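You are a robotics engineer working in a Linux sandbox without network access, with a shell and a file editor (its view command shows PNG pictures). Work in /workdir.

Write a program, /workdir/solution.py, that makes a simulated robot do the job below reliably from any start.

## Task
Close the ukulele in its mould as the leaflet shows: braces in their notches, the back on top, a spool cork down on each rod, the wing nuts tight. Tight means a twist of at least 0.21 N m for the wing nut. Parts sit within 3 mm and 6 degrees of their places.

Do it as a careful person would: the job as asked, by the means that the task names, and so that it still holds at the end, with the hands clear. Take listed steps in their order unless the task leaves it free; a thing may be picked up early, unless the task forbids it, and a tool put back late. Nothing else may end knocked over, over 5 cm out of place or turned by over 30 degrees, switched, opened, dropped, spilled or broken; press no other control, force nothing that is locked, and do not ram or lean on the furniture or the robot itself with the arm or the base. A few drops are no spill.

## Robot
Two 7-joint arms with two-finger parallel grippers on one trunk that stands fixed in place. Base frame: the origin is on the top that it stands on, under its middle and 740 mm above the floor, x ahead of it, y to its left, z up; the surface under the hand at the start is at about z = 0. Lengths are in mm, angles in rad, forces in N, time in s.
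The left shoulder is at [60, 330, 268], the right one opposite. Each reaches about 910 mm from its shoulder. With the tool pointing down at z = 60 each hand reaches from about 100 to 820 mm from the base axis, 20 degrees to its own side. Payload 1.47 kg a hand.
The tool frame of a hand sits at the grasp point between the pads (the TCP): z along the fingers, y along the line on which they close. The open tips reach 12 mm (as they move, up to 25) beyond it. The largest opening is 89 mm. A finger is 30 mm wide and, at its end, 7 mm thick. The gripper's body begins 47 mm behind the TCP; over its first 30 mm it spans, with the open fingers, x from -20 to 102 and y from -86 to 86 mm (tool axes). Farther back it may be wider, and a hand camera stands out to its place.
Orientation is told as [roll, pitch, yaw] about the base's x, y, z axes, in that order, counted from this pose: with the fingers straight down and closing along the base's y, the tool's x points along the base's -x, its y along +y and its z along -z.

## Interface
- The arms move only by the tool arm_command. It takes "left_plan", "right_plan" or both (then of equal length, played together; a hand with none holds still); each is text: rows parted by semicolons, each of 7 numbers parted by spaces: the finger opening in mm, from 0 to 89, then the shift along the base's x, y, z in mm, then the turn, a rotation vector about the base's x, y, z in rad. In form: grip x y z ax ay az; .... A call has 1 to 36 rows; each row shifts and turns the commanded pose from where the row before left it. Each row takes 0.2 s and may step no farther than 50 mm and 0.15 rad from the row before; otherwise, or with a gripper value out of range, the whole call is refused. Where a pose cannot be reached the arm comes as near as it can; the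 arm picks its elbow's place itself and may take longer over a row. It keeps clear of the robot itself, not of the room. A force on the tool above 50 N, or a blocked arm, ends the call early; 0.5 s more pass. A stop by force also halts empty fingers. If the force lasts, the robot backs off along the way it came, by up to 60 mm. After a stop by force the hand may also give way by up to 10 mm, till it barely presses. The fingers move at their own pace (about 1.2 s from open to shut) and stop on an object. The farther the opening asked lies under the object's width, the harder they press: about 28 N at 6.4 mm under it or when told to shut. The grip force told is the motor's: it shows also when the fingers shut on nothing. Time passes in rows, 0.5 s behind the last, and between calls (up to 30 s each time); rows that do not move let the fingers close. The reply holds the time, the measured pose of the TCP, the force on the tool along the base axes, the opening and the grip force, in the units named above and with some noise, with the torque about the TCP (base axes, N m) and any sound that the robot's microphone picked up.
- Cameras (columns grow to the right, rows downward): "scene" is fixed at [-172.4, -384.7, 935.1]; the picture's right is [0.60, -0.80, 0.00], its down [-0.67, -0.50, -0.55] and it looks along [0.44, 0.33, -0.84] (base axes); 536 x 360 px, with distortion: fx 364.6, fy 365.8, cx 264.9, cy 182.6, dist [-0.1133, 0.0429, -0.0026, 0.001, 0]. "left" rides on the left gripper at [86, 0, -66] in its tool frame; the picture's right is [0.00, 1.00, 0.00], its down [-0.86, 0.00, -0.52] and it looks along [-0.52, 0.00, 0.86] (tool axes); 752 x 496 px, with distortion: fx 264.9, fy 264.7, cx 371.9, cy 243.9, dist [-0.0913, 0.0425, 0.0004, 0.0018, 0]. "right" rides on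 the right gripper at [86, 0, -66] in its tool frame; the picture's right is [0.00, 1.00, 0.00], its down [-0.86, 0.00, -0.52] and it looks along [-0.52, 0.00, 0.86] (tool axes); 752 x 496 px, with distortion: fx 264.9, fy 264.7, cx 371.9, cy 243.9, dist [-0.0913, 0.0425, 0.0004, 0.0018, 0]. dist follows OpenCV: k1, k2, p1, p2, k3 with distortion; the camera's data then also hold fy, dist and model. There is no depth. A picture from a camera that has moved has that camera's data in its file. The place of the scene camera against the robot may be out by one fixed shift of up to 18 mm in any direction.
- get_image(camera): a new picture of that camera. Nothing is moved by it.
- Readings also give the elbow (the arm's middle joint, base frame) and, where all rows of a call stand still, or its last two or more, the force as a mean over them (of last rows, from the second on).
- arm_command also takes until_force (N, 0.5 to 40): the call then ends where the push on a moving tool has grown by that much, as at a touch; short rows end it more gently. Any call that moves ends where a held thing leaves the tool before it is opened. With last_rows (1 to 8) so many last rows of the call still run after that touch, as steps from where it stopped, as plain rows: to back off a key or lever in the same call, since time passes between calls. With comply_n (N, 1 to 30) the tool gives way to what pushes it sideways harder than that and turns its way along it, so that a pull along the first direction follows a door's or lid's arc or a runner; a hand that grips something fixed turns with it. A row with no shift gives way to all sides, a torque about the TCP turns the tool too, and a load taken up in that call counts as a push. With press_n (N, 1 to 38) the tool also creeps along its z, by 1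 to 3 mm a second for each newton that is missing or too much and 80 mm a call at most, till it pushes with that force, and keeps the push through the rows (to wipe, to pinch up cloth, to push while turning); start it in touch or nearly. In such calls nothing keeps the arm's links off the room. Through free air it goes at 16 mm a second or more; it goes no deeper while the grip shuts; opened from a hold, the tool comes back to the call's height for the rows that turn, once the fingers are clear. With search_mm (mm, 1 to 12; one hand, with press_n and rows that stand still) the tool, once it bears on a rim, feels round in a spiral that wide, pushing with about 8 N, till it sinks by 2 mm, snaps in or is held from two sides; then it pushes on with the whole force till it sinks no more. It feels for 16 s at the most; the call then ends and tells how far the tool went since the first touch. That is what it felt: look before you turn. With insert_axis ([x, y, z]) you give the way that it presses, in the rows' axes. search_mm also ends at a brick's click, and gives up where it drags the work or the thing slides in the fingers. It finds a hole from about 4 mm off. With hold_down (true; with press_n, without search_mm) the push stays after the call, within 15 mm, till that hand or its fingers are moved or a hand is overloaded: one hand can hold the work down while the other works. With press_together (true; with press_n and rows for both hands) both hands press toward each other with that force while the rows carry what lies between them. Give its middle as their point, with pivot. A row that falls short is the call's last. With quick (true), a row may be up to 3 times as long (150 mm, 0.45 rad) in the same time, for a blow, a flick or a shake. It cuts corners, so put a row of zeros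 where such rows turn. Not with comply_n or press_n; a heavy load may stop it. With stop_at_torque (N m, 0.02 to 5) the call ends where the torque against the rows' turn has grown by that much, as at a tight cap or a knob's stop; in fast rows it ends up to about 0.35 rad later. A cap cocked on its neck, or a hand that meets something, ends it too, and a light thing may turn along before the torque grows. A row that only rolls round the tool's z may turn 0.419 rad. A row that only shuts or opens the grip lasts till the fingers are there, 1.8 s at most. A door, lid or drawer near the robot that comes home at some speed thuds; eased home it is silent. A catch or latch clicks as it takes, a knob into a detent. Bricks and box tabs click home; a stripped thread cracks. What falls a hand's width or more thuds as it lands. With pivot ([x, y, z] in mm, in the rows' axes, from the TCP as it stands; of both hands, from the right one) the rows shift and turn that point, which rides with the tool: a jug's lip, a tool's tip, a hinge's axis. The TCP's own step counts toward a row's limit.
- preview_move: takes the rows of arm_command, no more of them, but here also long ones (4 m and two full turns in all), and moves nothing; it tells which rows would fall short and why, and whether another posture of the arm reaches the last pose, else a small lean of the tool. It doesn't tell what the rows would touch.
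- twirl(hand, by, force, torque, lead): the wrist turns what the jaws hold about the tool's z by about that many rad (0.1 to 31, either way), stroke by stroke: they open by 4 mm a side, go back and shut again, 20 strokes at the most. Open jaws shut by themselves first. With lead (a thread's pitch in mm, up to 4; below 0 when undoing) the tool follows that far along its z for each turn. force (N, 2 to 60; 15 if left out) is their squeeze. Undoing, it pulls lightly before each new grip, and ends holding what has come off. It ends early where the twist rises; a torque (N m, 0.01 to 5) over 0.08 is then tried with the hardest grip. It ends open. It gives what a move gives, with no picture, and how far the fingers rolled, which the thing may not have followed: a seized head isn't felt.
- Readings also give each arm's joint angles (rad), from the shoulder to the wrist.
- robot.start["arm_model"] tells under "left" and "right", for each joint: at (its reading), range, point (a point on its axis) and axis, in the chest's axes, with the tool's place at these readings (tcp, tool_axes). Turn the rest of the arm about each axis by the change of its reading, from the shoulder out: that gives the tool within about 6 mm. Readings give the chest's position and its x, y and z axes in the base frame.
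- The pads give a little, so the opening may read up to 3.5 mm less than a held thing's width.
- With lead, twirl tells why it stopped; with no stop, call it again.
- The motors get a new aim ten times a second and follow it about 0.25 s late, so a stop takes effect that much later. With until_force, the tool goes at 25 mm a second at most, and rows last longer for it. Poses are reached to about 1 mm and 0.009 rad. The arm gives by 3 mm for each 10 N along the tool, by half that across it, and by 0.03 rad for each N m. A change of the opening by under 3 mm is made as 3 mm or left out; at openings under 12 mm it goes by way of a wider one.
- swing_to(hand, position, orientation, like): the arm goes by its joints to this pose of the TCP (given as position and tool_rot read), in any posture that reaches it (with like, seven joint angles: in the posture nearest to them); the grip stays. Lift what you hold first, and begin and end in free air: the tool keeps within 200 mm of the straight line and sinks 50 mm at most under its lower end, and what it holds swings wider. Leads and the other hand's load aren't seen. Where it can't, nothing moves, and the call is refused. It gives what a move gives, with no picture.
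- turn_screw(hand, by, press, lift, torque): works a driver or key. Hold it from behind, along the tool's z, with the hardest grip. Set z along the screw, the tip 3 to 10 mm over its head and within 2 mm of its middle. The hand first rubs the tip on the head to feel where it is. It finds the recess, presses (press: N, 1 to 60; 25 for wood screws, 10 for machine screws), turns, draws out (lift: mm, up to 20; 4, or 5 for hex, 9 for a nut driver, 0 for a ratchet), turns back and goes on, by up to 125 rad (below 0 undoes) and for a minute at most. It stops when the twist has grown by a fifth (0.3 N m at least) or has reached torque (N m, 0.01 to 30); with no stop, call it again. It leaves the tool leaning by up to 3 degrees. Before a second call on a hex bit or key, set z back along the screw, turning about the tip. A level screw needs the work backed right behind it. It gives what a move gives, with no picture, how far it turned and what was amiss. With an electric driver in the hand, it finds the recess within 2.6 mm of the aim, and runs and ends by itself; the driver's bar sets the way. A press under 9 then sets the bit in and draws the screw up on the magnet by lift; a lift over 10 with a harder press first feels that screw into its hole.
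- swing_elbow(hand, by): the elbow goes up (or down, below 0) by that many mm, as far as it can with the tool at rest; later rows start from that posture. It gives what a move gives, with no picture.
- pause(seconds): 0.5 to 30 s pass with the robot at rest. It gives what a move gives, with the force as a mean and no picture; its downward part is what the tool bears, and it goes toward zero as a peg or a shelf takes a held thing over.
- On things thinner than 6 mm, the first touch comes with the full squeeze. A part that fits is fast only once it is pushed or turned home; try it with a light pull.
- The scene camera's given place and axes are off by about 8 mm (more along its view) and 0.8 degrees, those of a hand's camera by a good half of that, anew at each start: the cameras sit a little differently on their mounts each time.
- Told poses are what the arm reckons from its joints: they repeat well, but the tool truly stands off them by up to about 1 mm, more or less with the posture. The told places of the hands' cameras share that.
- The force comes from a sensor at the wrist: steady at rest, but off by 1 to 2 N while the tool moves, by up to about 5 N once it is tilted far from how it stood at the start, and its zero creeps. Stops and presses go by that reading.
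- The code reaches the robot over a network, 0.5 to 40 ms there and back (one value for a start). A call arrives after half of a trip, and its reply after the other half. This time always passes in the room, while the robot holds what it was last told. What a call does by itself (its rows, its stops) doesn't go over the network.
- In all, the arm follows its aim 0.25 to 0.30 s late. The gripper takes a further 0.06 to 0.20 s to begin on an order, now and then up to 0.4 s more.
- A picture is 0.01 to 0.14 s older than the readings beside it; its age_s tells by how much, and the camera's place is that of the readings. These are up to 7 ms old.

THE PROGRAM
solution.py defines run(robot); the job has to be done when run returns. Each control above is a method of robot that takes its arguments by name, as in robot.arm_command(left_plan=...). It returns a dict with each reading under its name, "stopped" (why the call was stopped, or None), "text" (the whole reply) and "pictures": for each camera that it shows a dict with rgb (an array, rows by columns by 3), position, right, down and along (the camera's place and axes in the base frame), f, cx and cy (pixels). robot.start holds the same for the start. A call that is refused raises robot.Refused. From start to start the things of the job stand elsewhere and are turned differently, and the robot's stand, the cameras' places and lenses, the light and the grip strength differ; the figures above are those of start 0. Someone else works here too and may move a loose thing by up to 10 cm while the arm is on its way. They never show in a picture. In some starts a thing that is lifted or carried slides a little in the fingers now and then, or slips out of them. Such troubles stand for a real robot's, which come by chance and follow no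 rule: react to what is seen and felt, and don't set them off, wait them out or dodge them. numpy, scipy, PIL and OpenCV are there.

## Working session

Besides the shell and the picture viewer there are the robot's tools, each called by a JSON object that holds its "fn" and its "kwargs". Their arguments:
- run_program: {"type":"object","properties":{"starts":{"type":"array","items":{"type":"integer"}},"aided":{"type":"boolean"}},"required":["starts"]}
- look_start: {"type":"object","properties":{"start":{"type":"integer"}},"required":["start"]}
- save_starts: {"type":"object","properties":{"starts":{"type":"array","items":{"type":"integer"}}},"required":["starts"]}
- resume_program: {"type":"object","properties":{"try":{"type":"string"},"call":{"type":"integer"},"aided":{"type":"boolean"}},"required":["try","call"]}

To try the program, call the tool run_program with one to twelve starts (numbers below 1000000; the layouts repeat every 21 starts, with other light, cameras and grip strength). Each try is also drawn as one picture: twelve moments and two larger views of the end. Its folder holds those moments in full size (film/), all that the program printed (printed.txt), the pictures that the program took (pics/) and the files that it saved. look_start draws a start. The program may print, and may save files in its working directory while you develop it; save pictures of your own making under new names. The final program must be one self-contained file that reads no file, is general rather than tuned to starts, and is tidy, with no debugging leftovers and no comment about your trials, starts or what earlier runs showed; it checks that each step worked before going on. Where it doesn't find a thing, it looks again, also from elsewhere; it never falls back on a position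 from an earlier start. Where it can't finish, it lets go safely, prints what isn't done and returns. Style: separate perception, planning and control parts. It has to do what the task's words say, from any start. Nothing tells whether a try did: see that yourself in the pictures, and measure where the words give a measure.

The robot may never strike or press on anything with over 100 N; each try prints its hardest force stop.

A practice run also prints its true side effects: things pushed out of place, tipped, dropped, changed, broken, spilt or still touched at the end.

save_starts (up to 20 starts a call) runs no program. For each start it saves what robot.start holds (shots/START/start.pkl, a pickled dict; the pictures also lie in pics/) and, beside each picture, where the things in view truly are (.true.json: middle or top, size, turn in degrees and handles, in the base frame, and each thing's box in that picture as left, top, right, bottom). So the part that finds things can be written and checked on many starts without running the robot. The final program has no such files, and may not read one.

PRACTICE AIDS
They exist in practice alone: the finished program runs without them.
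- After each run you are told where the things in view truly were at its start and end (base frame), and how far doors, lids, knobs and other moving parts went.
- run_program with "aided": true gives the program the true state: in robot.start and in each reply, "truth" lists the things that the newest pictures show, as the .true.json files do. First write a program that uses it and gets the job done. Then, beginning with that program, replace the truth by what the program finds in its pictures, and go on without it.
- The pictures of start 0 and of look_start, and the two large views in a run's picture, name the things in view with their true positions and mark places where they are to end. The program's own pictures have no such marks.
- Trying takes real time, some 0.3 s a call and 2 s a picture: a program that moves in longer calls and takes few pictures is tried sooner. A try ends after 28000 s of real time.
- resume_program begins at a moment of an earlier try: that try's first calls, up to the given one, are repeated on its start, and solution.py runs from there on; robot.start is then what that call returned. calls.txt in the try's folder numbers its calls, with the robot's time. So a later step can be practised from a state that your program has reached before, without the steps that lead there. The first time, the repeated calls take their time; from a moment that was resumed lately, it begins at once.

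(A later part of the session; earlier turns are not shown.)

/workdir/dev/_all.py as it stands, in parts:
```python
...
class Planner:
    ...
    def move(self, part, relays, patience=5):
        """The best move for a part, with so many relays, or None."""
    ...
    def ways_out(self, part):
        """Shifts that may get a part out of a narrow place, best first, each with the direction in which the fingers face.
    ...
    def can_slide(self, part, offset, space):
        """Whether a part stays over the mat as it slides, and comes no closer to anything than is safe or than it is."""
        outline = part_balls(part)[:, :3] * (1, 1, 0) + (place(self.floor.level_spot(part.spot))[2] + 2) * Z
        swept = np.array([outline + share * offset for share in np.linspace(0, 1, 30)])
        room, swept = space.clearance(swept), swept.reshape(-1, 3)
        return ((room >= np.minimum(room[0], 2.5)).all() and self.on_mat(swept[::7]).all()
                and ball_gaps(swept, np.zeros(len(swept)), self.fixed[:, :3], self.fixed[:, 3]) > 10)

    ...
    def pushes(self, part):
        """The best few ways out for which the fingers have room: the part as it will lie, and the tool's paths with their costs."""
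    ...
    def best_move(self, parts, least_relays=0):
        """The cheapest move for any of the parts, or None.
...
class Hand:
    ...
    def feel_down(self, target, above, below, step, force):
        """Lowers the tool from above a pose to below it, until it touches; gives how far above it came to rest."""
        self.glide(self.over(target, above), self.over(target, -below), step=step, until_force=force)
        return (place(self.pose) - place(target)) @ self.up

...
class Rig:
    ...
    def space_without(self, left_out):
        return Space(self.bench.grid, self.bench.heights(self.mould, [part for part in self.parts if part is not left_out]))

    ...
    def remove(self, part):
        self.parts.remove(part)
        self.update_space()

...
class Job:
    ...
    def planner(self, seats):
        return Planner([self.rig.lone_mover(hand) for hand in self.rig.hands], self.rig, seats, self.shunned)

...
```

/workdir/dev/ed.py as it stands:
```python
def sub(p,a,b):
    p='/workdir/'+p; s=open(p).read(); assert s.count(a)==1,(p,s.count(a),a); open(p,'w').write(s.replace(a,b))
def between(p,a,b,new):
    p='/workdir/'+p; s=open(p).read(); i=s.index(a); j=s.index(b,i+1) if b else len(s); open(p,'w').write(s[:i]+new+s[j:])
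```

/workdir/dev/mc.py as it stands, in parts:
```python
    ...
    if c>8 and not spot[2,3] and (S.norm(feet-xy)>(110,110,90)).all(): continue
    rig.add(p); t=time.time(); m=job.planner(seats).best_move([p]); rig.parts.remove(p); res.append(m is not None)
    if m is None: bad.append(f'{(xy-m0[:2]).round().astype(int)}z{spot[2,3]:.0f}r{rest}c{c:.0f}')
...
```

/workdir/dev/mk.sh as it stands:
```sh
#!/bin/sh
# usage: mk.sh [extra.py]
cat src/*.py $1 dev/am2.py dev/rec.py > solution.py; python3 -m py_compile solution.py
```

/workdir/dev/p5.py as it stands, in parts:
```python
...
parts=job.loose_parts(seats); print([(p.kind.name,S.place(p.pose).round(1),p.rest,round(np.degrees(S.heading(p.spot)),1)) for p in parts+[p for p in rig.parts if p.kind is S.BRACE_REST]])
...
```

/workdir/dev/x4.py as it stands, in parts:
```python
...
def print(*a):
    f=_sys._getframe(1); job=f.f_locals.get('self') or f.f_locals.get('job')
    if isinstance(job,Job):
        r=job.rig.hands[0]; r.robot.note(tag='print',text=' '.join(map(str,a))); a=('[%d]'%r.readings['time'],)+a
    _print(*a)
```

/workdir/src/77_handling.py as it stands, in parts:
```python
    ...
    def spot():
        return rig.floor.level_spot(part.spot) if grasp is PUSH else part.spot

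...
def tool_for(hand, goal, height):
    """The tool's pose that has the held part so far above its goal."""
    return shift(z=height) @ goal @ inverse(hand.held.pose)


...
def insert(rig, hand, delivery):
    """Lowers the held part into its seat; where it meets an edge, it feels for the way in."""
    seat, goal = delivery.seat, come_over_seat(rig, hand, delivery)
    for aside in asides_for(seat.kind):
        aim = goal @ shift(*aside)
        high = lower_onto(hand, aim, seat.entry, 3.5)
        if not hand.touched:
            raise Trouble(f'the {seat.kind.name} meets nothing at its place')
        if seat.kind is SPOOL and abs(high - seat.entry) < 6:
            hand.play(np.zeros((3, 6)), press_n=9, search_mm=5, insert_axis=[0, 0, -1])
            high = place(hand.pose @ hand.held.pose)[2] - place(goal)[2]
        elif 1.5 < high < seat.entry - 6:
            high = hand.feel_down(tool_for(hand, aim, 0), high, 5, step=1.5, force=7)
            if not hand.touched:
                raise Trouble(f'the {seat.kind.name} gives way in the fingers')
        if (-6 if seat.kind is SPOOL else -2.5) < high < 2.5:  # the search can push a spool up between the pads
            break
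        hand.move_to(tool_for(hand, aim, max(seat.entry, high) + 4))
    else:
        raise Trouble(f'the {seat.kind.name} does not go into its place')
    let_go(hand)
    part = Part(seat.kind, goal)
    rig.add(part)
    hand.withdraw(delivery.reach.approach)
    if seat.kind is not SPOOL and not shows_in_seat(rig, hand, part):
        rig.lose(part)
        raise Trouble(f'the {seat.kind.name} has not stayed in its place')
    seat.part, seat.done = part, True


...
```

```bash
cd /workdir; export OMP_NUM_THREADS=1 OPENBLAS_NUM_THREADS=1
python3 - <<'E'
import sys; sys.path.insert(0,'dev')
from ed import *
sub('src/77_handling.py',"high = hand.feel_down(tool_for(hand, aim, 0), high, 5, step=1.5, force=7)","high = hand.feel_down(tool_for(hand, aim, 0), high, 8, step=1.5, force=7)")
s=open('dev/mc.py').read()
s=s.replace("m=job.planner(seats).best_move([p]); rig.parts.remove(p); res.append(m is not None)",
"""PL=job.planner(seats); m=PL.best_move([p]); res.append(m is not None)
    if m is None:
        sp=PL.space_without(p); ws=PL.ways_out(p); ns=sum(PL.can_slide(p,o,sp) for o,_ in ws); pu=PL.pushes(p)
        print('  ',(xy-m0[:2]).round().astype(int),'z',round(spot[2,3]),'r',rest,'slide',ns,'of',len(ws),'stances',len(pu),'onward',[PL.move(t,2,patience=2) is not None for t,_ in pu],'t',round(time.time()-t))
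    rig.parts.remove(p)""")
open('dev/mc2.py','w').write(s)
E
sh dev/mk.sh dev/x4.py
(timeout 560 python3 dev/mc2.py 030_start118 26 40 1 > v/mc1.txt 2>&1 &  timeout 560 python3 dev/mc2.py 030_start127 27 40 2 > v/mc2.txt 2>&1; wait); cat v/mc1.txt v/mc2.txt
```

```text
   [322 232] z 0 r 0 slide 27 of 96 stances 0 onward [] t 1
   [ 325 -412] z 0 r 4 slide 29 of 96 stances 0 onward [] t 2
   [252 231] z 0 r 3 slide 31 of 96 stances 0 onward [] t 2
   [306 227] z 0 r 1 slide 26 of 96 stances 0 onward [] t 2
   [ 306 -229] z 0 r 3 slide 35 of 96 stances 1 onward [False] t 2
   [-66   8] z 14 r 3 slide 28 of 96 stances 0 onward [] t 2
030_start118 [358.  40.   0.] cramped 40 of 254 no move 6 [322 232]z0r0c6 [ 325 -412]z0r4c6 [252 231]z0r3c1 [306 227]z0r1c4 [ 306 -229]z0r3c4 [-66   8]z14r3c1
   [121 -29] z 0 r 0 slide 10 of 96 stances 0 onward [] t 1
   [  53 -125] z 14 r 2 slide 30 of 96 stances 1 onward [False] t 2
   [-260 -293] z 0 r 4 slide 0 of 96 stances 0 onward [] t 3
   [-349 -296] z 0 r 0 slide 36 of 96 stances 4 onward [True, True, True, True] t 4
   [-189 -381] z 0 r 0 slide 37 of 96 stances 0 onward [] t 3
   [ 235 -426] z 0 r 0 slide 29 of 96 stances 0 onward [] t 2
   [303 365] z 0 r 3 slide 37 of 96 stances 2 onward [False, False] t 2
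   [131 -63] z 0 r 4 slide 5 of 96 stances 0 onward [] t 1
   [ 91 -20] z 14 r 0 slide 14 of 96 stances 0 onward [] t 1
   [-211 -355] z 0 r 2 slide 0 of 96 stances 0 onward [] t 2
   [-345 -446] z 0 r 1 slide 0 of 96 stances 0 onward [] t 2
030_start127 [359.  40.   0.] cramped 40 of 209 no move 11 [121 -29]z0r0c1 [  53 -125]z14r2c1 [-260 -293]z0r4c122 [-349 -296]z0r0c81 [-189 -381]z0r0c34 [ 235 -426]z0r0c1 [303 365]z0r3c4 [131 -63]z0r4c4 [ 91 -20]z14r0c4 [-211 -355]z0r2c59 [-345 -446]z0r1c13
```

```bash
cd /workdir; cat src/10_head.py src/20_robot.py src/30_things.py src/35_grid.py
```

```text
"""Close the ukulele in its mould: braces, back, clamp spools, wing nuts.

Lengths are in mm and angles in rad. A pose is a 4 x 4 matrix in the robot's base frame.
The file has five parts: geometry, models, perception, planning and control.
"""
import copy
import functools
import itertools
import math
from dataclasses import dataclass, field, replace

import cv2
import numpy as np
from scipy.interpolate import CubicSpline
from scipy.ndimage import gaussian_filter1d
from scipy.sparse.csgraph import dijkstra
from scipy.spatial.transform import Rotation

# ======================================================================================
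# Geometry
# ======================================================================================

X, Y, Z = np.eye(3)
POINTING_DOWN = np.diag([-1.0, 1.0, -1.0, 1.0])


def dot(a, b):
    return (a * b).sum(-1)


def norm(v):
    return np.linalg.norm(v, axis=-1)


def unit(v):
    return v / np.maximum(norm(v), 1e-9)[..., None]


def wrap(angle, period=2 * math.pi):
    return (angle + period / 2) % period - period / 2


def spin(axis, angle):
    """Rotation matrices about one unit axis, for an array of angles."""
    x, y, z = axis
    k = np.array([[0, -z, y], [z, 0, -x], [-y, x, 0.0]])
    angle = np.asarray(angle, float)[..., None, None]
    return np.eye(3) + np.sin(angle) * k + (1 - np.cos(angle)) * (k @ k)


def rotate(R, v):
    return (R @ np.asarray(v, float)[..., None])[..., 0]


def transposed(R):
    return np.swapaxes(R, -1, -2)


def angle_about(axis, a, b):
    """The turn about the axis that brings a toward b."""
    return np.arctan2(dot(np.cross(a, b), axis), dot(a, b) - dot(a, axis) * dot(b, axis))


def triad(a, b):
    """Axes with the first one along a and the second one toward b."""
    a, c = unit(a), unit(np.cross(a, b))
    return np.stack([a, np.cross(c, a), c], -1)


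def pose(position=(0, 0, 0), R=np.eye(3)):
    T = np.eye(4)
    T[:3, :3], T[:3, 3] = R, position
    return T


def shift(x=0.0, y=0.0, z=0.0):
    return pose((x, y, z))


def turn(axis, angle):
    return pose(R=spin(axis, angle))


def twist(values):
    """The pose for a shift and a rotation vector."""
    return pose(values[:3], cv2.Rodrigues(np.array(values[3:], float))[0])


def inverse(T):
    return pose(-T[:3, :3].T @ T[:3, 3], T[:3, :3].T)


def carry(T, points):
    return np.asarray(points, float) @ T[:3, :3].T + T[:3, 3]


def carry_each(poses, points):
    return points @ transposed(poses[..., :3, :3]) + poses[..., None, :3, 3]


def place(T):
    return T[:3, 3]


def heading(T):
    return math.atan2(T[1, 0], T[0, 0])


def difference(A, B):
    """The shift and the rotation vector, in base axes, that lead from pose A to pose B."""
    return place(B) - place(A), Rotation.from_matrix(B[:3, :3] @ A[:3, :3].T).as_rotvec()


def is_like(A, B, distance, angle):
    offset, rotation = difference(A, B)
    return norm(offset) < distance and norm(rotation) < angle


def tool_pose(position, yaw=0.0, pitch=0.0, roll=0.0):
    """The tool pointing down, then rolled, pitched (camera upward) and turned."""
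    return pose(position) @ turn(Z, yaw) @ turn(Y, pitch) @ turn(X, roll) @ POINTING_DOWN


def circle(radius, z=0.0, count=24):
    a = np.arange(count) * 2 * math.pi / count
    return np.stack([radius * np.cos(a), radius * np.sin(a), np.full(count, float(z))], -1)


def corners(xs, ys, zs):
    return np.array(list(itertools.product(xs, ys, zs)), float)


# ======================================================================================
# Models: the robot
# ======================================================================================

# Balls that cover the right arm with all joints at zero: link, place from the shoulder, radius.
ARM_BALLS = np.array([
    (0, 0, 0, -250, 62), (0, 0, 0, -205, 56), (0, 0, 0, -160, 52), (0, 0, 0, -110, 52),
    (1, 0, 0, -55, 52), (1, 0, 0, 0, 55), (1, 0, 45, 0, 52),
    (2, 0, 85, 0, 50), (2, 0, 85, 55, 45), (2, 0, 60, 105, 45), (2, 0, 10, 145, 48),
    (3, 0, 0, 200, 48), (3, 20, 0, 250, 48), (3, 52, 0, 293, 50), (3, 52, -40, 293, 48),
    (4, 52, -75, 293, 45), (4, 15, -75, 340, 42), (4, -20, -45, 385, 42), (4, -25, 0, 425, 45),
    (5, -25, 0, 480, 42), (5, -25, -20, 530, 42), (5, -25, -55, 580, 36), (5, -25, -60, 635, 40),
    (6, -25, 0, 635, 42), (6, -65, 0, 635, 42), (6, -101, 0, 635, 44), (6, -101, 0, 690, 40)], float)
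FIXED_BALLS = 6
CAMERA_POST = np.array([(0, 0, z, 48) for z in range(20, 120, 30)]
                       + [(0, 0, z, 36) for z in range(140, 900, 35)], float)
CAMERA_BOOM = np.array([(x, 0, z, 110) for x in (-130, -270) for z in range(400, 900, 140)], float)  # room kept for it
FOOT_GUARD = ((14, 62, 33, 94), (10, 53, 94, 260))  # drums that the robot keeps its tools out of: x, radius, from, to
CAMERA_IN_TOOL = shift(86.4, 0, -66.2) @ turn(Y, -0.543) @ turn(Z, math.pi / 2)
FULLY_OPEN = 88.0
BLADE = 6.0  # the balls up to this radius are those of the fingers' blades


def finger_reach(opening):
    """How far the finger tips stand beyond the TCP: they swing on parallel links."""
    return 12 + math.sqrt(55 ** 2 - (35.465 - (88.9 - opening) / 2) ** 2) - 42.04


def finger_box(opening, side):
    """The corners of one finger's blade in the tool frame."""
    tip, inner = finger_reach(opening), opening / 2
    return np.vstack([corners((-15, 15), (inner, inner + 7), (tip,)),
                      corners((-15, 15), (inner, inner + 12), (tip - 42,))]) * (1, side, 1)


@functools.lru_cache(200)
def tool_balls(opening):
    """Balls (x, y, z, radius) that cover the gripper and its camera, in the tool frame."""
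    tip, inner = finger_reach(opening), opening / 2
    half = [(x, inner + y, tip, 0) for x in (-15, -5, 5, 15) for y in (0, 7)]
    half += [(x, inner + r, tip - back, r) for x in (-11, 0, 11) for back, r in ((11, 4.5), (23, 5.5), (35, 6))]
    half += [(0, inner + 10, tip - 50, 17), (0, inner + 24, tip - 60, 12), (0, inner + 37, tip - 70, 12)]
    half += [(x, y, -57, 14) for x in (-15, 15) for y in (13, 38)]
    half += [(0, 24, -80, 33), (0, 18, -110, 38), (0, 8, -140, 41), (87, 8, -73, 20), (96, 8, -82, 20)]
    half += [(-29, 12, -68, 14), (-44, 10, -82, 17), (-44, 6, -97, 17), (-44, 6, -112, 17)]
    half = np.array(half, float)
    return np.vstack([half, half * (1, -1, 1, 1), [(0, 0, -175, 39), (58, 0, -108, 16)]])


OPEN_TOOL = tool_balls(FULLY_OPEN)
SWEPT_TOOL = np.vstack([tool_balls(80), tool_balls(0)])  # the robot reckons with all the room that its fingers can take
SWEPT_TOOL[:, 3] += np.where(SWEPT_TOOL[:, 3] > BLADE, -3, 3)


def carry_balls(T, balls):
    return np.c_[carry(T, balls[:, :3]), balls[:, 3]]


class Arm:
    """Forward and inverse kinematics of one arm, and the balls that cover it."""

    def __init__(self, model, chest, mirrored):
        self.limits = np.array(model['range'])
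        self.limits[5, 0] = 0.05  # the wrist is never flipped
        self.axes = unit(rotate(chest[:3, :3], model['axis']))
        self.points = carry(chest, model['point'])
        links = self.links(-np.array(model['at']))
        self.tool = links[7] @ chest @ pose(model['tcp'], np.array(model['tool_axes']).T)
        self.axes = rotate(links[1:, :3, :3], self.axes)
        self.points = rotate(links[1:, :3, :3], self.points) + links[1:, :3, 3]
        self.roll_sign = np.sign(self.axes[6] @ self.tool[:3, 2])
        self.ball_links = ARM_BALLS[:, 0].astype(int)
        self.ball_places = ARM_BALLS[:, 1:4] * (1, -1 if mirrored else 1, 1) + self.points[0]

    def links(self, q):
        """How the foot and the seven links are displaced at the joint angles q."""
        q = np.asarray(q, float)
        T = np.tile(np.eye(4), q.shape[:-1] + (8, 1, 1))
        for j in range(7):
            R = spin(self.axes[j], q[..., j])
            T[..., j + 1, :3, :3], T[..., j + 1, :3, 3] = R, self.points[j] - rotate(R, self.points[j])
            T[..., j + 1, :, :] = T[..., j, :, :] @ T[..., j + 1, :, :]
        return T

    def forward(self, q):
        return self.links(q)[..., 7, :, :] @ self.tool

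    def balls(self, q):
        """The middles of the arm's balls and the tool's pose at the joint angles q."""
        links = self.links(q)
        T = links[..., self.ball_links, :, :]
        return rotate(T[..., :3, :3], self.ball_places) + T[..., :3, 3], links[..., 7, :, :] @ self.tool

    def all_balls(self, q, on_tool):
        middles, T = self.balls(q)
        return np.vstack([np.c_[middles, ARM_BALLS[:, 4]], carry_balls(T, on_tool)])

    def postures(self, T, step=0.04, margin=0.13):
        """All joint angles that reach the pose T, in closed form for each angle of the last joint."""
        ax, pt = self.axes, self.points
        q7 = np.arange(self.limits[6, 0] + margin, self.limits[6, 1] - margin, step)
        last = T @ inverse(self.tool)
        R7 = last[:3, :3]
        R6 = R7 @ spin(ax[6], -q7)
        reach = carry(last, pt[6]) + R6 @ (pt[4] - pt[6]) - pt[0]
        upper, fore = pt[0] - pt[3], pt[4] - pt[3]
        bend = (upper @ upper + fore @ fore - dot(reach, reach)) / (2 * norm(upper) * norm(fore))
        found = []
        with np.errstate(invalid='ignore', divide='ignore'):
            q4 = (angle_about(ax[3], fore, upper) - np.arccos(bend) + 1.0) % (2 * math.pi) - 1.0
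            R4 = spin(ax[3], q4)
            reach0, forearm0, wrist, a = R4 @ fore - upper, R4 @ ax[4], R6 @ ax[5], unit(reach)
            along, slant = dot(unit(reach0), forearm0), dot(a, wrist)
            b = unit(wrist - slant[:, None] * a)
            across = -along * slant / np.sqrt(1 - slant ** 2)
            rest = np.sqrt(1 - along ** 2 - across ** 2)
            for side in (1, -1):
                forearm = along[:, None] * a + across[:, None] * b + side * rest[:, None] * np.cross(a, b)
                R3 = triad(reach, forearm) @ transposed(triad(reach0, forearm0))
                q5 = angle_about(ax[4], ax[5], rotate(transposed(R3 @ R4), wrist))
                q6 = angle_about(ax[5], ax[6], rotate(transposed(R3 @ R4 @ spin(ax[4], q5)), R7 @ ax[6]))
                for lean in (1, -1):
                    q2 = lean * np.arccos(np.clip(dot(R3 @ ax[2], ax[2]), -1, 1))
                    q1 = angle_about(ax[0], spin(ax[1], q2) @ ax[2], R3 @ ax[2])
                    q3 = angle_about(ax[2], ax[1], rotate(transposed(spin(ax[0], q1) @ spin(ax[1], q2)), R3 @ ax[1]))
                    found.append(np.stack([q1, q2, q3, q4, q5, q6, q7], -1))
            q = np.concatenate(found)
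            return q[((q > self.limits[:, 0] + margin) & (q < self.limits[:, 1] - margin)).all(1)]


# ======================================================================================
# Models: the mould and the parts
# ======================================================================================

# Weights on the logarithms of red, green and blue.
WARM = np.array([1.0, 0.0, -1.0])
YELLOW = np.array([-0.7, 2.8, -2.1])
OLIVE = np.array([-1.6, 4.0, -2.4])
RED = np.array([2.0, -2.0, 0.0])
BRIGHT = np.array([0.0, 1.0, 0.0])


@dataclass
class Shape:
    """What a thing shows: convex solids, and closed flat lines (clockwise from above), each with
    the tint in which its inside stands out. Covers are solids that only hide the others."""
    solids: list
    tint: np.ndarray
    lines: list = field(default_factory=list)
    covers: list = field(default_factory=list)


def fingers(opening):
    """The ends of the fingers in the tool frame, with the rest of them as covers."""
    end = np.vstack([corners((-15.7, 15.7), (0.7, 6.9), (-1.9, -18)), corners((-13.8, 13.8), (0.15,), (-1, -22))])
    rest = corners((-20, 20), (-4, 14), (-19, -40))
    end, rest = ([(solid + (0, opening / 2, finger_reach(opening))) * (1, side, 1) for side in (1, -1)]
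                 for solid in (end, rest))
    return Shape(end, -BRIGHT, covers=rest)


def body_line(outward, z):
    """The ukulele's outline, so far outside its lining; y points to the neck."""
    degrees = [0, 12, 22, 30, 38, 46, 54, 62, 70, 78, 88, 100, 112, 122, 132, 142, 154, 166, 180]
    radii = [116.8, 117.1, 115.6, 109.3, 95.7, 75.6, 59.7, 52.4, 49.2, 48.4, 50.1, 56.7, 72.0, 88.7, 102.7,
             112.7, 117.1, 117.1, 116.8]
    a = np.arange(-180, 180, 3.0)
    radius = CubicSpline(degrees, radii, bc_type='clamped')(abs(a))
    line = np.stack([radius * np.sin(np.radians(a)), radius * np.cos(np.radians(a)), np.full(len(a), z)], -1)
    return line + outward * np.cross(Z, unit(np.roll(line, -1, 0) - np.roll(line, 1, 0)))


def cylinder(radius, low, high):
    return np.vstack([circle(radius, low), circle(radius, high)])


def wing(side):
    profile = [(6.5, 1.8), (10.7, 3.3), (16.3, 10), (16.3, 15), (12.8, 16.8), (8.8, 15), (5.5, 8.5)]
    return np.array([(side * x, y, z) for x, z in profile for y in (-1.3, 1.3)])


BOARD_TOP, BODY_FLOOR, RIM, ROD_TIP = 14.0, 16.0, 69.5, 97.0
BOARD = corners((-112, 112), (-155, 155), (0, BOARD_TOP))
RODS = np.array([(72.3, 78.3), (-72.3, 78.3), (90.7, -55.3), (-90.7, -55.3), (0, -131.2)])
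MOULD_FITTINGS = ([(circle(8) + (*rod, 0), RIM) for rod in RODS] + [(circle(4) + (*rod, 0), ROD_TIP) for rod in RODS]
                  + [(np.array([(-18, a, 0), (-18, b, 0), (18, b, 0), (18, a, 0)]), RIM) for a, b in ((100, 116), (-116, -106))])
MOULD = Shape([BOARD], WARM,
              [(body_line(0, RIM), BRIGHT), (circle(22, 16)[::-1] + (0, 41, 0), -BRIGHT)],
              [np.vstack([body_line(3, BOARD_TOP), body_line(3, RIM)])])
LEAFLET_GROUND, LEAFLET_SLOPE = corners((112, 300), (-265, 265), (0,)), 1.9


@dataclass(eq=False)
class Kind:
    """A kind of part. Its colour is given against the mat's, as ranges of warmth, green and light.
    Its rests are the poses in which it can lie on a flat top, the upright one first, each with
    how much better it has to fit a picture than the others to be believed."""
    name: str
    shape: Shape
    colour: tuple
    rests: list
    doubts: tuple = (0,)
    count: int = 1

    @property
    def points(self):
        return np.vstack(self.shape.solids + self.shape.covers + [line for line, _ in self.shape.lines])

    @property
    def length(self):
        return np.ptp(self.points[:, 0])


def brace(name, length):
    face = np.array([(-1, -1), (-1, 1), (1, 1), (1, -1)]) * (length / 2, 1)
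    faces = [carry(turn(X, k * math.pi / 2), np.c_[face * (1, wide), np.full(4, high)])
             for k, (wide, high) in enumerate([(3.5, 6.5), (6.5, 3.5)] * 2)]
    shape = Shape([corners((-length / 2, length / 2), (-3.5, 3.5), (-6.5, 6.5))], OLIVE, [(f, BRIGHT) for f in faces])
    return Kind(name, shape, ((0.4, 0.9), (0.0, 0.13), (0.36, 2)),
                [shift(z=6.5), shift(z=3.5) @ turn(X, math.pi / 2)], (0, 0.03))


def nut_on_its_side(tilt, roll=0.0):
    T = turn(X, math.radians(tilt)) @ turn(Z, math.radians(roll)) @ shift(z=-8.5)
    return shift(z=-carry(T, cylinder(6.5, 0, 8.3))[:, 2].min()) @ T


HANDLE = corners((-11, 11), (-33.5, 16.5), (2.5, 27))
BRACES = [brace('long brace', 149), brace('middle brace', 113), brace('short brace', 87)]
BACK = Kind('back', Shape([], WARM, [(body_line(4, 2.5), RED)], [HANDLE]),
            ((0.6, 1.5), (-0.3, -0.06), (-1, 0.5)), [shift()])
SPOOL = Kind('spool', Shape([cylinder(19, -9, 9)], WARM, [(circle(3.6, 9)[::-1], -BRIGHT), (circle(3.6, -9), -BRIGHT)]),
             ((0.78, 1.4), (-0.05, 0.11), (-0.7, 0.7)),
             [shift(z=9), shift(z=18.5) @ turn(X, math.pi / 2)], (0, 0.1), 5)
NUT = Kind('wing nut', Shape([cylinder(6.5, 0, 8.3), wing(1), wing(-1)], (WARM + YELLOW) / 2),
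           ((0.55, 2), (0.11, 0.6), (-1, 2)),
           [shift()] + [nut_on_its_side(*angles) for angles in ((90, 0), (121, 0), (90, 19), (90, -19))],
           (0.03, 0, 0.02, 0.02, 0.02), 5)
UPRIGHT, LYING, TIPPED = range(3)  # a tipped nut rests on both wing tips; in its last two rests it has rolled onto one
BRACE_REST = Kind('brace rest', Shape([corners((-207.5, 207.5), (-13, 13), (0, 4))], WARM, [],
                                      [corners((-190, 190), (-10.5, 10.5), (4, 8))]),
                  ((0.7, 1.4), (-0.06, 0.1), (-0.3, 0.7)), [shift()])


@dataclass(eq=False)
class Part:
    """A part that was seen: where, in which of its rests, how surely (0 to 1), and how a look from close by went."""
    kind: Kind
    pose: np.ndarray
    rest: int = 0
    belief: float = 0.0
    examined: bool = False
    hard_to_see: bool = False

    @property
    def points(self):
        return carry(self.pose, self.kind.points)

    @property
    def spot(self):
        """The frame on the top under it, with x along the part's own x."""
        return self.pose @ inverse(self.kind.rests[self.rest])


@dataclass(eq=False)
class Seat:
    """Where a part belongs, in the mould's frame; the turns that it may have there; and how far
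    above that place it begins to enter."""
    kind: Kind
    pose: np.ndarray
    yaws: np.ndarray
    entry: float
    part: Part = None
    done: bool = False


def seats_by_step():
    any_yaw = np.radians(range(0, 360, 30))
    return [[Seat(kind, shift(0, y, 63.5), np.radians((0, 180)), 13) for kind, y in zip(BRACES, (-59.7, 74.6, 21.6))],
            [Seat(BACK, shift(z=70.3), np.zeros(1), 27)],
            [Seat(SPOOL, shift(*rod, 82), any_yaw, 24) for rod in RODS],
            [Seat(NUT, shift(*rod, ROD_TIP), any_yaw, 0) for rod in RODS]]


class Grid:
    """A regular grid over a rectangle of the bench."""

    def __init__(self, low, high, step):
        self.low, self.step = np.array(low, float), step
        xs, ys = (np.arange(a, b + step / 2, step) for a, b in zip(low, high))
        self.xy = np.stack(np.meshgrid(xs, ys, indexing='ij'), -1)
        self.shape = self.xy.shape[:2]

    def at(self, z):
        return np.dstack([self.xy, np.broadcast_to(z, self.shape)])

    def cell(self, points):
        index = np.rint((np.asarray(points)[..., :2] - self.low) / self.step).astype(int)
        return index[..., 0].clip(0, self.shape[0] - 1), index[..., 1].clip(0, self.shape[1] - 1)
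```

```bash
cd /workdir; cat src/40_picture.py src/50_find.py src/52_check.py
```

```text
# ======================================================================================
# Perception: pictures, and fitting shapes to them
# ======================================================================================

MAT = ((-0.14, 0.11), (-0.05, 0.05), (-0.9, 0.7))


@dataclass
class Camera:
    """What has been learnt about one hand's camera: how it sits on the tool and how the mat looks to it.

    The frame turns what its arm reckons into poses that hold for both arms."""
    mount: np.ndarray = field(default_factory=CAMERA_IN_TOOL.copy)
    mat_colour: np.ndarray = field(default_factory=lambda: np.zeros(3))
    frame: np.ndarray = field(default_factory=lambda: np.eye(4))


class Picture:
    """One picture of a hand's camera, with the tool's told pose and what the robot itself hides."""

    def __init__(self, data, camera, tool, opening, robot_balls):
        self.camera, self.tool = camera, tool
        self.focus = np.array([data['f'], data.get('fy', data['f'])])
        self.middle = np.array([data['cx'], data['cy']])
        self.distortion = data.get('dist', np.zeros(5))
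        self.rgb, self.opening, self.robot_balls = data['rgb'], opening, robot_balls
        self.develop()

    def develop(self):
        """Works out what shows, where the mat is, and the colours against the mat's near them."""
        self.clear = self.not_hidden()
        log = np.log(cv2.GaussianBlur(self.rgb.astype(np.float32), (0, 0), 0.6) + 12)
        log -= self.camera.mat_colour.astype(np.float32)
        mat = (likeness_to(MAT, cv2.GaussianBlur(log, (0, 0), 0.7)) > 0.5) & (self.clear > 0)
        _, labels, stats, _ = cv2.connectedComponentsWithStats(
            cv2.morphologyEx(mat.astype(np.uint8), cv2.MORPH_OPEN, np.ones((2, 2), np.uint8)), connectivity=4)
        self.mat = (mat & (labels > 0) & (stats[:, cv2.CC_STAT_AREA] > 250)[labels]).astype(np.uint8)
        light, share = (cv2.resize(cv2.GaussianBlur(a[::4, ::4].astype(np.float32), (0, 0), 7), log.shape[1::-1])
                        for a in (log[..., 1] * self.mat, self.mat))
        self.log = ((log - (light / (share + 0.02))[..., None]) * 4096).astype(np.int16)

    @property
    def pose(self):
        return self.camera.frame @ self.tool @ self.camera.mount

    def pixels(self, points):
        """Where points of the camera's frame show; far outside the picture if they can't."""
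        k1, k2, p1, p2, k3 = self.distortion
        n = points[..., :2] / np.maximum(points[..., 2:], 1.0)
        r2 = dot(n, n)[..., None]
        n, r2 = n * np.sqrt(np.minimum(1, 4 / (r2 + 1e-9))), np.minimum(r2, 4)
        skew = np.array([p2, p1])
        n = n * (1 + r2 * (k1 + r2 * (k2 + r2 * k3)) + 2 * dot(n, skew)[..., None]) + r2 * skew
        return self.middle + self.focus * n

    def project(self, points):
        return self.pixels(carry(inverse(self.pose), points))

    def not_hidden(self):
        clear, opening = np.ones(self.rgb.shape[:2], np.uint8), self.opening
        clear[int(self.middle[1] + 0.76 * self.focus[1]):] = 0
        tip, from_tool = finger_reach(opening), inverse(self.camera.mount)
        for side in (1, -1):
            link = np.vstack([corners((-17, 17), (opening / 2 - 2, opening / 2 + 16), (tip - 36,)),
                              corners((-17, 17), (10, opening / 2 + 50), (tip - 72,))]) * (1, side, 1)
            for solid in (finger_box(opening, side), link):
                paint(clear, self.pixels(carry(from_tool, solid)), 0)
        for ball in self.robot_balls:
            middle = carry(inverse(self.pose), ball[:3])
            if middle[2] > ball[3]:
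                paint(clear, self.pixels(middle + circle(ball[3] + 4) @ triad(middle, X)[:, ::-1].T), 0)
        return cv2.erode(clear, np.ones((5, 5), np.uint8), borderValue=0)

    def with_fingers(self):
        """The same picture with nothing counted as hidden."""
        bare = copy.copy(self)
        bare.clear = np.ones_like(self.clear)
        return bare

    def sample(self, image, pixels, outside=cv2.BORDER_REPLICATE):
        pixels = np.asarray(pixels, np.float32)
        values = cv2.remap(image, pixels if pixels.ndim == 3 else pixels[None], None, cv2.INTER_LINEAR,
                           borderMode=outside)
        return values if pixels.ndim == 3 else values[0]

    def colours(self, pixels):
        return self.sample(self.log, pixels) / np.float32(4096)

    def shows(self, pixels):
        return self.sample(self.clear, pixels, cv2.BORDER_CONSTANT) > 0

    def likeness(self, colour, points):
        """How well the picture fits a colour at some points, and whether it shows them."""
        pixels = self.project(points)
        seen = self.shows(pixels)
        return (likeness_to(colour, self.colours(pixels)) * seen).astype(np.float32), seen


def likeness_to(colour, log, softness=(0.16, 0.04, 0.16)):
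    red, green, blue = np.moveaxis(log, -1, 0)
    likeness = 1.0
    for value, (low, high), soft in zip((red - blue, green - (red + blue) / 2, green), colour, softness):
        likeness = likeness * np.clip(0.5 + np.minimum(value - low, high - value) / soft, 0, 1)
    return likeness


def paint(image, pixels, value):
    """Fills the convex hull of some pixels."""
    cv2.fillConvexPoly(image, cv2.convexHull(np.rint(pixels * 16).astype(np.int32)), value, shift=4)


def within(hull, pixels):
    """Whether pixels lie in a convex polygon."""
    sides, offsets = np.roll(hull, -1, 0) - hull, pixels[:, None] - hull
    return (sides[:, 0] * offsets[..., 1] - sides[:, 1] * offsets[..., 0] >= 0).all(1)


def edge_points(shape, picture, T, spacing=2.5):
    """Points on the edges that a shape shows, at pose T in the camera's frame.

    Gives their places on the shape, their pixels, the outward directions there, and their tints."""
    def pixels_of(points):
        return picture.pixels(carry(T, points))

    rings = []
    for solid in shape.solids + shape.covers:
        points = carry(T, solid)
        flat = 100 * points[:, :2] / np.maximum(points[:, 2:], 1.0)
        rings.append(solid[cv2.convexHull(flat.astype(np.float32), returnPoints=False)[:, 0]])
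    up = (picture.pose @ T)[2, :3]
    lines = [(line, tint) for line, tint in shape.lines if unit(np.cross(np.roll(line, -1, 0), line).sum(0)) @ up > 0.7]
    found = []
    for i, (ring, tint) in enumerate([(ring, shape.tint) for ring in rings[:len(shape.solids)]] + lines):
        ring = np.vstack([ring, ring[:1]])
        run = np.r_[0, np.cumsum(norm(np.diff(pixels_of(ring), axis=0)) + 1e-6)]
        at = np.linspace(0, run[-1], int(np.clip(run[-1] / spacing, 8, 200)), endpoint=False) + 0.5
        points, before, after = (np.stack([np.interp(at + d, run, ring[:, k], period=run[-1]) for k in range(3)], -1)
                                 for d in (0, -1, 1))
        pixels, along = pixels_of(points), unit(pixels_of(after) - pixels_of(before))
        outward = along[:, ::-1] * (1, -1)
        keep = picture.shows(pixels)
        for j, other in enumerate(rings):
            if i < len(shape.solids) and j != i:
                keep &= ~within(pixels_of(other), pixels + outward)
        found.append((points[keep], pixels[keep], outward[keep], np.tile(tint, (keep.sum(), 1))))
    return [np.concatenate(column) for column in zip(*found)]


def edge_offsets(picture, pixels, outward, tints, reach):
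    """How far outward of each pixel the tint falls off, and how steeply."""
    steps = np.arange(-reach - 2, reach + 2.1, 0.5)
    line = pixels[:, None] + outward[:, None] * steps[:, None]
    along = (outward[:, ::-1] * (1, -1))[:, None]
    profile = sum(dot(picture.colours(line + k * along), tints[:, None]) for k in (-1, 0, 1)) / 3
    fall = -2 * gaussian_filter1d(profile, 1.2, order=1, mode='nearest')
    inner = fall[:, 1:-1]
    peaks = (inner >= fall[:, :-2]) & (inner > fall[:, 2:]) & picture.shows(line)[:, 1:-1] & (abs(steps[1:-1]) <= reach)
    merit = peaks * np.sqrt(inner.clip(0)) / (1 + (steps[1:-1] / reach) ** 2)
    rows, best = np.arange(len(pixels)), merit.argmax(1) + 1
    a, b, c = fall[rows, best - 1], fall[rows, best], fall[rows, best + 1]
    return steps[best] + 0.25 * (c - a) / np.maximum(2 * b - a - c, 1e-6), b * (merit.max(1) > 0)


def agreement(shape, picture, T):
    """The share of a shape's edges, at pose T, that the picture bears out; 0 if it shows too few."""
    _, pixels, outward, tints = edge_points(shape, picture, inverse(picture.pose) @ T)
    if len(pixels) < 12:
        return 0.0
    offset, steepness = edge_offsets(picture, pixels, outward, tints, 2)
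    return float(np.mean(np.clip(steepness / 0.08, 0, 1) * np.clip(1.75 - abs(offset), 0, 1)))


def fit(shape, pictures, locate, spread, reaches, start=None):
    """Finds the values for which the shape's edges lie on those in the pictures.

    locate(values, picture) is the shape's pose in that camera's frame; the values are expected
    around zero with the given spread. Blur may move all edges a little outward or inward."""
    spread = np.array(spread, float)
    values = np.zeros(len(spread)) if start is None else start
    for reach in reaches:
        slopes, misses, weights = [], [], []
        for picture in pictures:
            points, pixels, outward, tints = edge_points(shape, picture, locate(values, picture))
            if len(points) < 4:
                continue
            offset, steepness = edge_offsets(picture, pixels, outward, tints, reach)
            moved = [picture.pixels(carry(locate(values + step, picture), points)) for step in np.diag(spread) / 100]
            slopes.append(np.c_[100 * dot(np.array(moved) - pixels, outward).T, np.full(len(points), 0.3)])
            misses.append(offset)
            weights.append(np.clip((steepness - 0.02) / 0.08, 0, 1))
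        if not slopes:
            break
        J, miss, weight = np.vstack(slopes), np.concatenate(misses), np.concatenate(weights)
        step = np.zeros(len(spread) + 1)
        for _ in range(5):
            w = 2 * weight / (1 + ((miss - J @ step) / (0.4 * reach)) ** 2) ** 2
            step = np.linalg.solve(J.T @ (J * w[:, None]) + np.eye(len(step)),
                                   J.T @ (w * miss) - np.r_[values / spread, 0])
        values = values + step[:-1] * spread
    return values


# ======================================================================================
# Perception: the mould and the parts
# ======================================================================================

BOARD_COLOUR = ((0.55, 1.5), (-0.3, 0.15), (-2, 1))


def learn_mat_colour(camera, pictures):
    """The mat is the bluest colour that fills much of the pictures."""
    log = np.log(np.concatenate([cv2.blur(p.rgb, (4, 4))[::4, ::4][p.clear[::4, ::4] > 0] for p in pictures]) + 12.0)
    blue = log[:, 2] - log[:, 0]
    counts, bins = np.histogram(blue, np.arange(-0.5, 1, 0.01))
    counts = gaussian_filter1d(counts / len(blue), 2)
    peaks = np.flatnonzero((counts > 0.005) & (counts >= np.maximum(np.roll(counts, 1), np.roll(counts, -1))))
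    camera.mat_colour = np.median(log[abs(blue - bins[peaks[-1]]) < 0.04], 0)
    for picture in pictures:
        picture.develop()


def peaks_of(score, least, apart, most):
    """The cells of the highest local maxima."""
    tops = np.argwhere((score > least) & (score >= cv2.dilate(score, np.ones((apart, apart), np.uint8))))
    kept = []
    for cell in tops[np.argsort(-score[tuple(tops.T)])][:200]:
        if len(kept) < most and all(abs(cell - other).max() > apart / 2 for other in kept):
            kept.append(cell)
    return [tuple(cell) for cell in kept]


def outline_matches(likeness, seen, grid, outline, yaws, rim, least, most):
    """Places where an outline, filled, covers the colour while a rim around it doesn't.

    Gives (score, spot) pairs; a perfect match scores 1."""
    reach = int((norm(outline).max() + rim) / grid.step) + 2
    margin = 2 * int(rim / grid.step) + 1
    best, best_yaw = np.zeros(grid.shape, np.float32), np.zeros(grid.shape)
    for yaw in yaws:
        inside = np.zeros((2 * reach + 1,) * 2, np.uint8)
        corners_at = carry(turn(Z, yaw), outline)[:, 1::-1] / grid.step + reach
        cv2.fillPoly(inside, [np.rint(corners_at * 16).astype(np.int32)], 1, shift=4)
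        around = cv2.dilate(inside, cv2.getStructuringElement(cv2.MORPH_ELLIPSE, (margin, margin))) - inside
        kernel = (inside / inside.sum() - around / around.sum()).astype(np.float32)
        score = cv2.filter2D(likeness + np.float32(0.3) * ~seen, -1, kernel, borderType=cv2.BORDER_REPLICATE)
        best_yaw[score > best], best = yaw, np.maximum(best, score)
    return [(best[cell], shift(*grid.xy[cell]) @ turn(Z, best_yaw[cell]))
            for cell in peaks_of(best, least, 2 * int(12 / grid.step) + 1, most)]


def around(xy, radius, step):
    return Grid(np.array(xy[:2]) - radius, np.array(xy[:2]) + radius, step)


def find_mould(pictures):
    """The mould's pose, roughly, or None."""
    outline = np.array([(-112, -155, 0), (-112, 155, 0), (112, 155, 0), (112, -155, 0)], float)
    best, least = None, 0.5
    for picture in pictures:
        grid = around(place(picture.pose), 600, 5)
        likeness, seen = picture.likeness(BOARD_COLOUR, grid.at(BOARD_TOP))
        for _, spot in outline_matches(likeness, seen, grid, outline, np.radians(range(0, 180, 5)), 25, 0.35, 2):
            for guess in (spot, spot @ turn(Z, math.pi)):
                T = guess @ twist(fit(MOULD, [picture], lambda v, p: inverse(p.pose) @ guess @ twist(v),
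                                      (15, 15, 8, 0.01, 0.01, 0.1), (14, 10, 6, 4, 2, 2)))
                belief = agreement(Shape([], WARM, MOULD.lines), picture, T)
                if belief > least:
                    best, least = shift(*place(T)[:2]) @ turn(Z, heading(T)), belief
    return best


def calibrate(camera, pictures, mould):
    """Fits a camera's place on its hand and the mould's pose, as that hand reckons it.

    The fingers tell best where the camera sits, and the mould from several sides which way it looks."""
    tips = shift(z=finger_reach(pictures[0].opening))

    def mount(v):
        return tips @ twist(v) @ inverse(tips) @ camera.mount

    def fit_to_mould(spread, reaches):
        v = fit(MOULD, pictures, lambda v, p: inverse(p.tool @ mount(v[4:])) @ mould @ shift(*v[:3]) @ turn(Z, v[3]),
                spread, reaches)
        return mount(v[4:]), mould @ shift(*v[:3]) @ turn(Z, v[3])

    camera.mount, mould = fit_to_mould((6, 6, 0.01, 0.03, 3, 3, 5, 0.007, 0.007, 0.007), (14, 10, 6, 4, 3, 2))
    camera.mount = mount(fit(fingers(pictures[0].opening), [picture.with_fingers() for picture in pictures],
                             lambda v, p: inverse(mount(v)), (2, 2, 2, 1e-4, 1e-4, 1e-4), (6, 4, 3, 2, 2)))
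    camera.mount, mould = fit_to_mould((2, 2, 2, 0.005, 0.003, 0.003, 0.003, 0.005, 0.005, 0.005), (4, 3, 2, 2))
    for picture in pictures:
        picture.develop()
    return mould


class Floor:
    """The mat and the flat tops over it, each an outline with its height, from the lowest up."""

    def __init__(self, tops=()):
        self.tops = [(outline[:, :2].astype(np.float32), height) for outline, height in tops]

    def height(self, points):
        height = np.zeros(len(points))
        for outline, top in self.tops:
            height[[cv2.pointPolygonTest(outline, xy, False) > 0 for xy in points[:, :2].tolist()]] = top
        return height

    def level_spot(self, near):
        """The level frame on the top that lies under a pose."""
        return shift(*place(near)[:2], self.height(place(near)[None])[0]) @ turn(Z, heading(near))

    def spot(self, kind, near):
        """The frame under a part that has settled about there; a brace may lean from one top to another."""
        if kind not in BRACES:
            return self.level_spot(near)
        level = shift(*place(near)[:2]) @ turn(Z, heading(near))
        run = np.linspace(0.5, kind.length / 2, 40)
        behind, ahead = (self.height(carry(level, side * run[:, None] * X)) for side in (-1, 1))
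        slopes = (ahead - behind[:, None]) / (run + run[:, None])
        middles = behind[:, None] + slopes * run[:, None]
        return level @ shift(z=middles.max()) @ turn(Y, -math.atan(slopes.flat[middles.argmax()]))


def refine(part, pictures, floor, reaches=(8, 5, 3, 2, 2)):
    """Moves a lying part to where the pictures show it."""
    kind, rest = part.kind, part.kind.rests[part.rest]
    spread = (8, 8, 0.5, 0.04, 0.015, 0.2) if kind in BRACES else (8, 8, 0.4, 0.01, 0.01, 0.3)
    for stage in (reaches[:-2], reaches[-2:]):
        spot = floor.spot(kind, part.spot)
        values = fit(kind.shape, pictures, lambda v, p: inverse(p.pose) @ spot @ twist(v) @ rest, spread, stage)
        part.pose = spot @ twist(values) @ rest
    part.belief = np.mean([agreement(kind.shape, picture, part.pose) for picture in pictures]) - kind.doubts[part.rest]
    if kind in BRACES:  # a lean to one side is hard to tell, and the pads take it out anyway
        part.pose = part.pose @ turn(X, -values[3])
    return part


def seen_from_above(pictures, colour, points):
    """How well the pictures fit a colour at some points, and whether any shows them; steep views count most."""
    total = weights = 0.0
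    for picture in pictures:
        likeness, seen = picture.likeness(colour, points)
        weight = seen * unit(place(picture.pose) - points)[..., 2] ** 12
        total, weights = total + weight * likeness, weights + weight
    return (total / np.maximum(weights, 1e-9)).astype(np.float32), weights > 0


def best_views(pictures, points, count):
    """The nearest and steepest pictures that show the points, taken from different places."""
    def merit(picture):
        sight = place(picture.pose) - points.mean(0)
        return picture.shows(picture.project(points)).mean() ** 3 * unit(sight)[2] ** 3 / norm(sight)

    views = []
    for picture in sorted((picture for picture in pictures if merit(picture) > 0), key=merit, reverse=True):
        if all(norm(place(picture.pose) - place(view.pose)) > 40 for view in views):
            views.append(picture)
    return views[:count]


def brace_at(spot, pictures, height, kinds, lengths):
    """The kind of brace that fits a pale bar best, its spot (at most so many lengths away), and a score."""
    run, matches = np.arange(-200.0, 201.0), []
    lines = [spot @ turn(Z, yaw) @ shift(0, side) for yaw in np.radians((-3, -1.5, 0, 1.5, 3)) for side in (-1.5, 0, 1.5)]
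    (pale, shown), (left, _), (right, _) = (
        seen_from_above(pictures, BRACES[0].colour, np.array([carry(line, run[:, None] * X + (0, side, height))
                                                              for line in lines])) for side in (0, 9, -9))
    profiles = np.where(shown, np.clip(3 * (pale - np.minimum(left, right)) - 1, -1, 1), -0.3)
    for (line, profile), kind in itertools.product(zip(lines, profiles), kinds):
        scores = np.convolve(profile, np.ones(int(kind.length)), 'same') * (abs(run) < lengths * kind.length)
        matches.append((kind, line @ shift(run[scores.argmax()]), scores.max()))
    return max(matches, key=lambda match: match[2])


def guesses_in(pictures, kind, grid, level, allowed):
    """For each likely place of such a part on a top of that level, its score and the ways it may lie there."""
    def matches(height, outline, yaws, rim, least):
        likeness, seen = seen_from_above(pictures, kind.colour, grid.at(level + height))
        return [(min(1, score / least / 2), spot) for score, spot in
                outline_matches(likeness, seen, grid, outline, np.radians(yaws), rim, least, 30) if allowed(place(spot))]

    if kind in BRACES:
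        bar = convex_outline(corners((-40, 40), (-2.5, 2.5), (0,)))
        bars = [brace_at(spot, pictures, level + 12, BRACES, 0.5) for _, spot in matches(12, bar, range(0, 180, 4), 9, 0.25)]
        return [(score / like.length, [Part(like, spot @ rest, i) for i, rest in enumerate(like.rests)])
                for like, spot, score in sorted(bars, key=lambda bar: -bar[2]) if score > 0.5 * like.length]
    if kind is BRACE_REST:
        found, yaws = matches(4, convex_outline(kind.points), range(0, 180, 2), 14, 0.3)[:2], [0]
    elif kind is BACK:
        found, yaws = matches(2, body_line(4, 0), range(0, 360, 6), 16, 0.35)[:2], [0, 180]
    elif kind is SPOOL:
        found, yaws = matches(14, circle(17), [0], 12, 0.4)[:10], range(0, 180, 30)
    else:
        found, yaws = matches(7, circle(14), [0], 12, 0.13)[:10], range(0, 360, 30)
    return [(score, [Part(kind, spot @ turn(Z, math.radians(yaw)) @ rest, i) for i, rest in enumerate(kind.rests)
                     for yaw in (yaws[:1] if kind is SPOOL and not i else yaws)]) for score, spot in found]


def has_mat_beside(part, pictures):
    """Whether a picture shows a small part with the mat beside it, unlike the parts printed on the leaflet."""
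    ring = circle(part.kind.length / 2 + 10) + place(part.spot)
    return any(picture.sample(picture.mat, picture.project(ring), cv2.BORDER_CONSTANT).mean() > 0.1
               and agreement(part.kind.shape, picture, part.pose) > 0.35 for picture in best_views(pictures, part.points, 5))


def overlaps(a, b):
    """Whether two findings stand for the same part."""
    if a.kind in BRACES and b.kind in BRACES:
        along, across = abs(carry(inverse(a.spot), place(b.spot))[:2])
        return along < a.kind.length / 2 + 30 and across < 8 and abs(a.spot[:3, 0] @ b.spot[:3, 0]) > 0.97
    return a.kind is b.kind and norm(place(a.pose) - place(b.pose)) < a.kind.length / 2


def find_parts(kind, pictures, grid, floor, level):
    """The parts of a kind (of any length, for braces) within a grid and on tops of about that level, surest first."""
    def allowed(point):
        return abs(floor.height(point[None])[0] - level) < 5

    found = []
    for score, guesses in guesses_in(pictures, kind, grid, level, allowed):
        if any(overlaps(part, guesses[0]) for part in found):
            continue
        views = best_views(pictures, guesses[0].points + level * Z, 4)
        if not views:
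            continue
        guesses = sorted((refine(guess, views[:3], floor, (6, 4, 2)) for guess in guesses), key=lambda g: -g.belief)
        views = sorted(views, key=lambda view: -agreement(guesses[0].kind.shape, view, guesses[0].pose))[:3]
        part = max((refine(guess, views, floor, (4, 3, 2, 2)) for guess in guesses[:4]), key=lambda g: g.belief)
        part.belief *= score
        if kind is BRACE_REST:
            part.pose = floor.level_spot(part.pose)
        if part.belief > 0.5 and not any(overlaps(other, part) for other in found):
            found.append(part)
    return sorted(found, key=lambda part: -part.belief)


# ======================================================================================
# Perception: closer looks
# ======================================================================================

def shows_enough(picture, part):
    return picture.shows(picture.project(part.points)).mean() > 0.3


def seen_again(part, pictures, floor):
    """A lying part as close pictures show it, or None if it has gone.

    A nut may well lie otherwise than thought, and a brace elsewhere along its length."""
    seen, here, least = refine(refine(replace(part), pictures[:1], floor), pictures, floor), place(part.spot), 0.35
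    if part.kind is NUT:
        for other in find_parts(NUT, pictures, around(here, 45, 1), floor, here[2]):
            refine(other, pictures, floor, (3, 2, 2))
            if norm(place(other.spot) - here) < 25 and other.belief > seen.belief + 0.02:
                seen = other
    elif part.kind in BRACES:
        rest, least = part.kind.rests[part.rest], 0.6
        spot = brace_at(seen.spot, pictures, 2 * place(rest)[2], [part.kind], 0.8)[1]
        other = refine(replace(part, pose=spot @ rest), pictures, floor)
        if other.belief > seen.belief - 0.03:
            seen = other
    return seen if seen.belief > least and agreement(part.kind.shape, pictures[-1], seen.pose) > 0.3 else None


def in_fingers(held, picture):
    """The held part as a picture shows it. It may have slid or swivelled between the pads, but seldom by much."""
    pads = shift(z=finger_reach(picture.opening) - 5)
    from_tool = inverse(picture.camera.mount)

    def slid(start, v):
        return pads @ twist((v[0], v[1], v[2], 0, v[3], 0)) @ inverse(pads) @ start

    def found_from(x, swivel):
        start = slid(held.pose, (x, 0, 0, swivel))
        T = slid(start, fit(held.kind.shape, [picture], lambda v, p: from_tool @ slid(start, v),
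                            (2, 0.2, 0.5, 0.012), (10, 7, 5, 3, 3)))
        doubt = 0.25 if swivel else norm(place(T) - place(held.pose)) / (30 if held.kind in BRACES else 100)
        return replace(held, pose=T, belief=agreement(held.kind.shape, picture, picture.pose @ from_tool @ T) - doubt)

    starts = [(x, 0) for x in (0, -3, 3, -7, 7)] + [(0, swivel) for swivel in (-0.3, -0.2, 0.2, 0.3) if held.kind in BRACES]
    return max(itertools.starmap(found_from, starts), key=lambda part: part.belief)


def in_seat(part, picture):
    """Whether a picture bears out that a part sits about where it was put. A notch that is left empty shows dark."""
    values = fit(part.kind.shape, [picture], lambda v, p: inverse(p.pose) @ part.pose @ twist(v),
                 (0.7, 0.7, 0.5, 0.003, 0.003, 0.01), (4, 3, 2))
    T = part.pose @ twist(values)
    if part.kind not in BRACES:
        return agreement(part.kind.shape, picture, T) > 0.5
    top = np.linspace(-X, X, 60) * (part.kind.length / 2 - 4) + 6.5 * Z
    pixels = picture.project(carry(T, top))
    light = picture.colours(pixels)[:, 1]
    return picture.shows(pixels).all() and light.min() > np.median(light) - 0.6 and agreement(part.kind.shape, picture, T) > 0.3
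```

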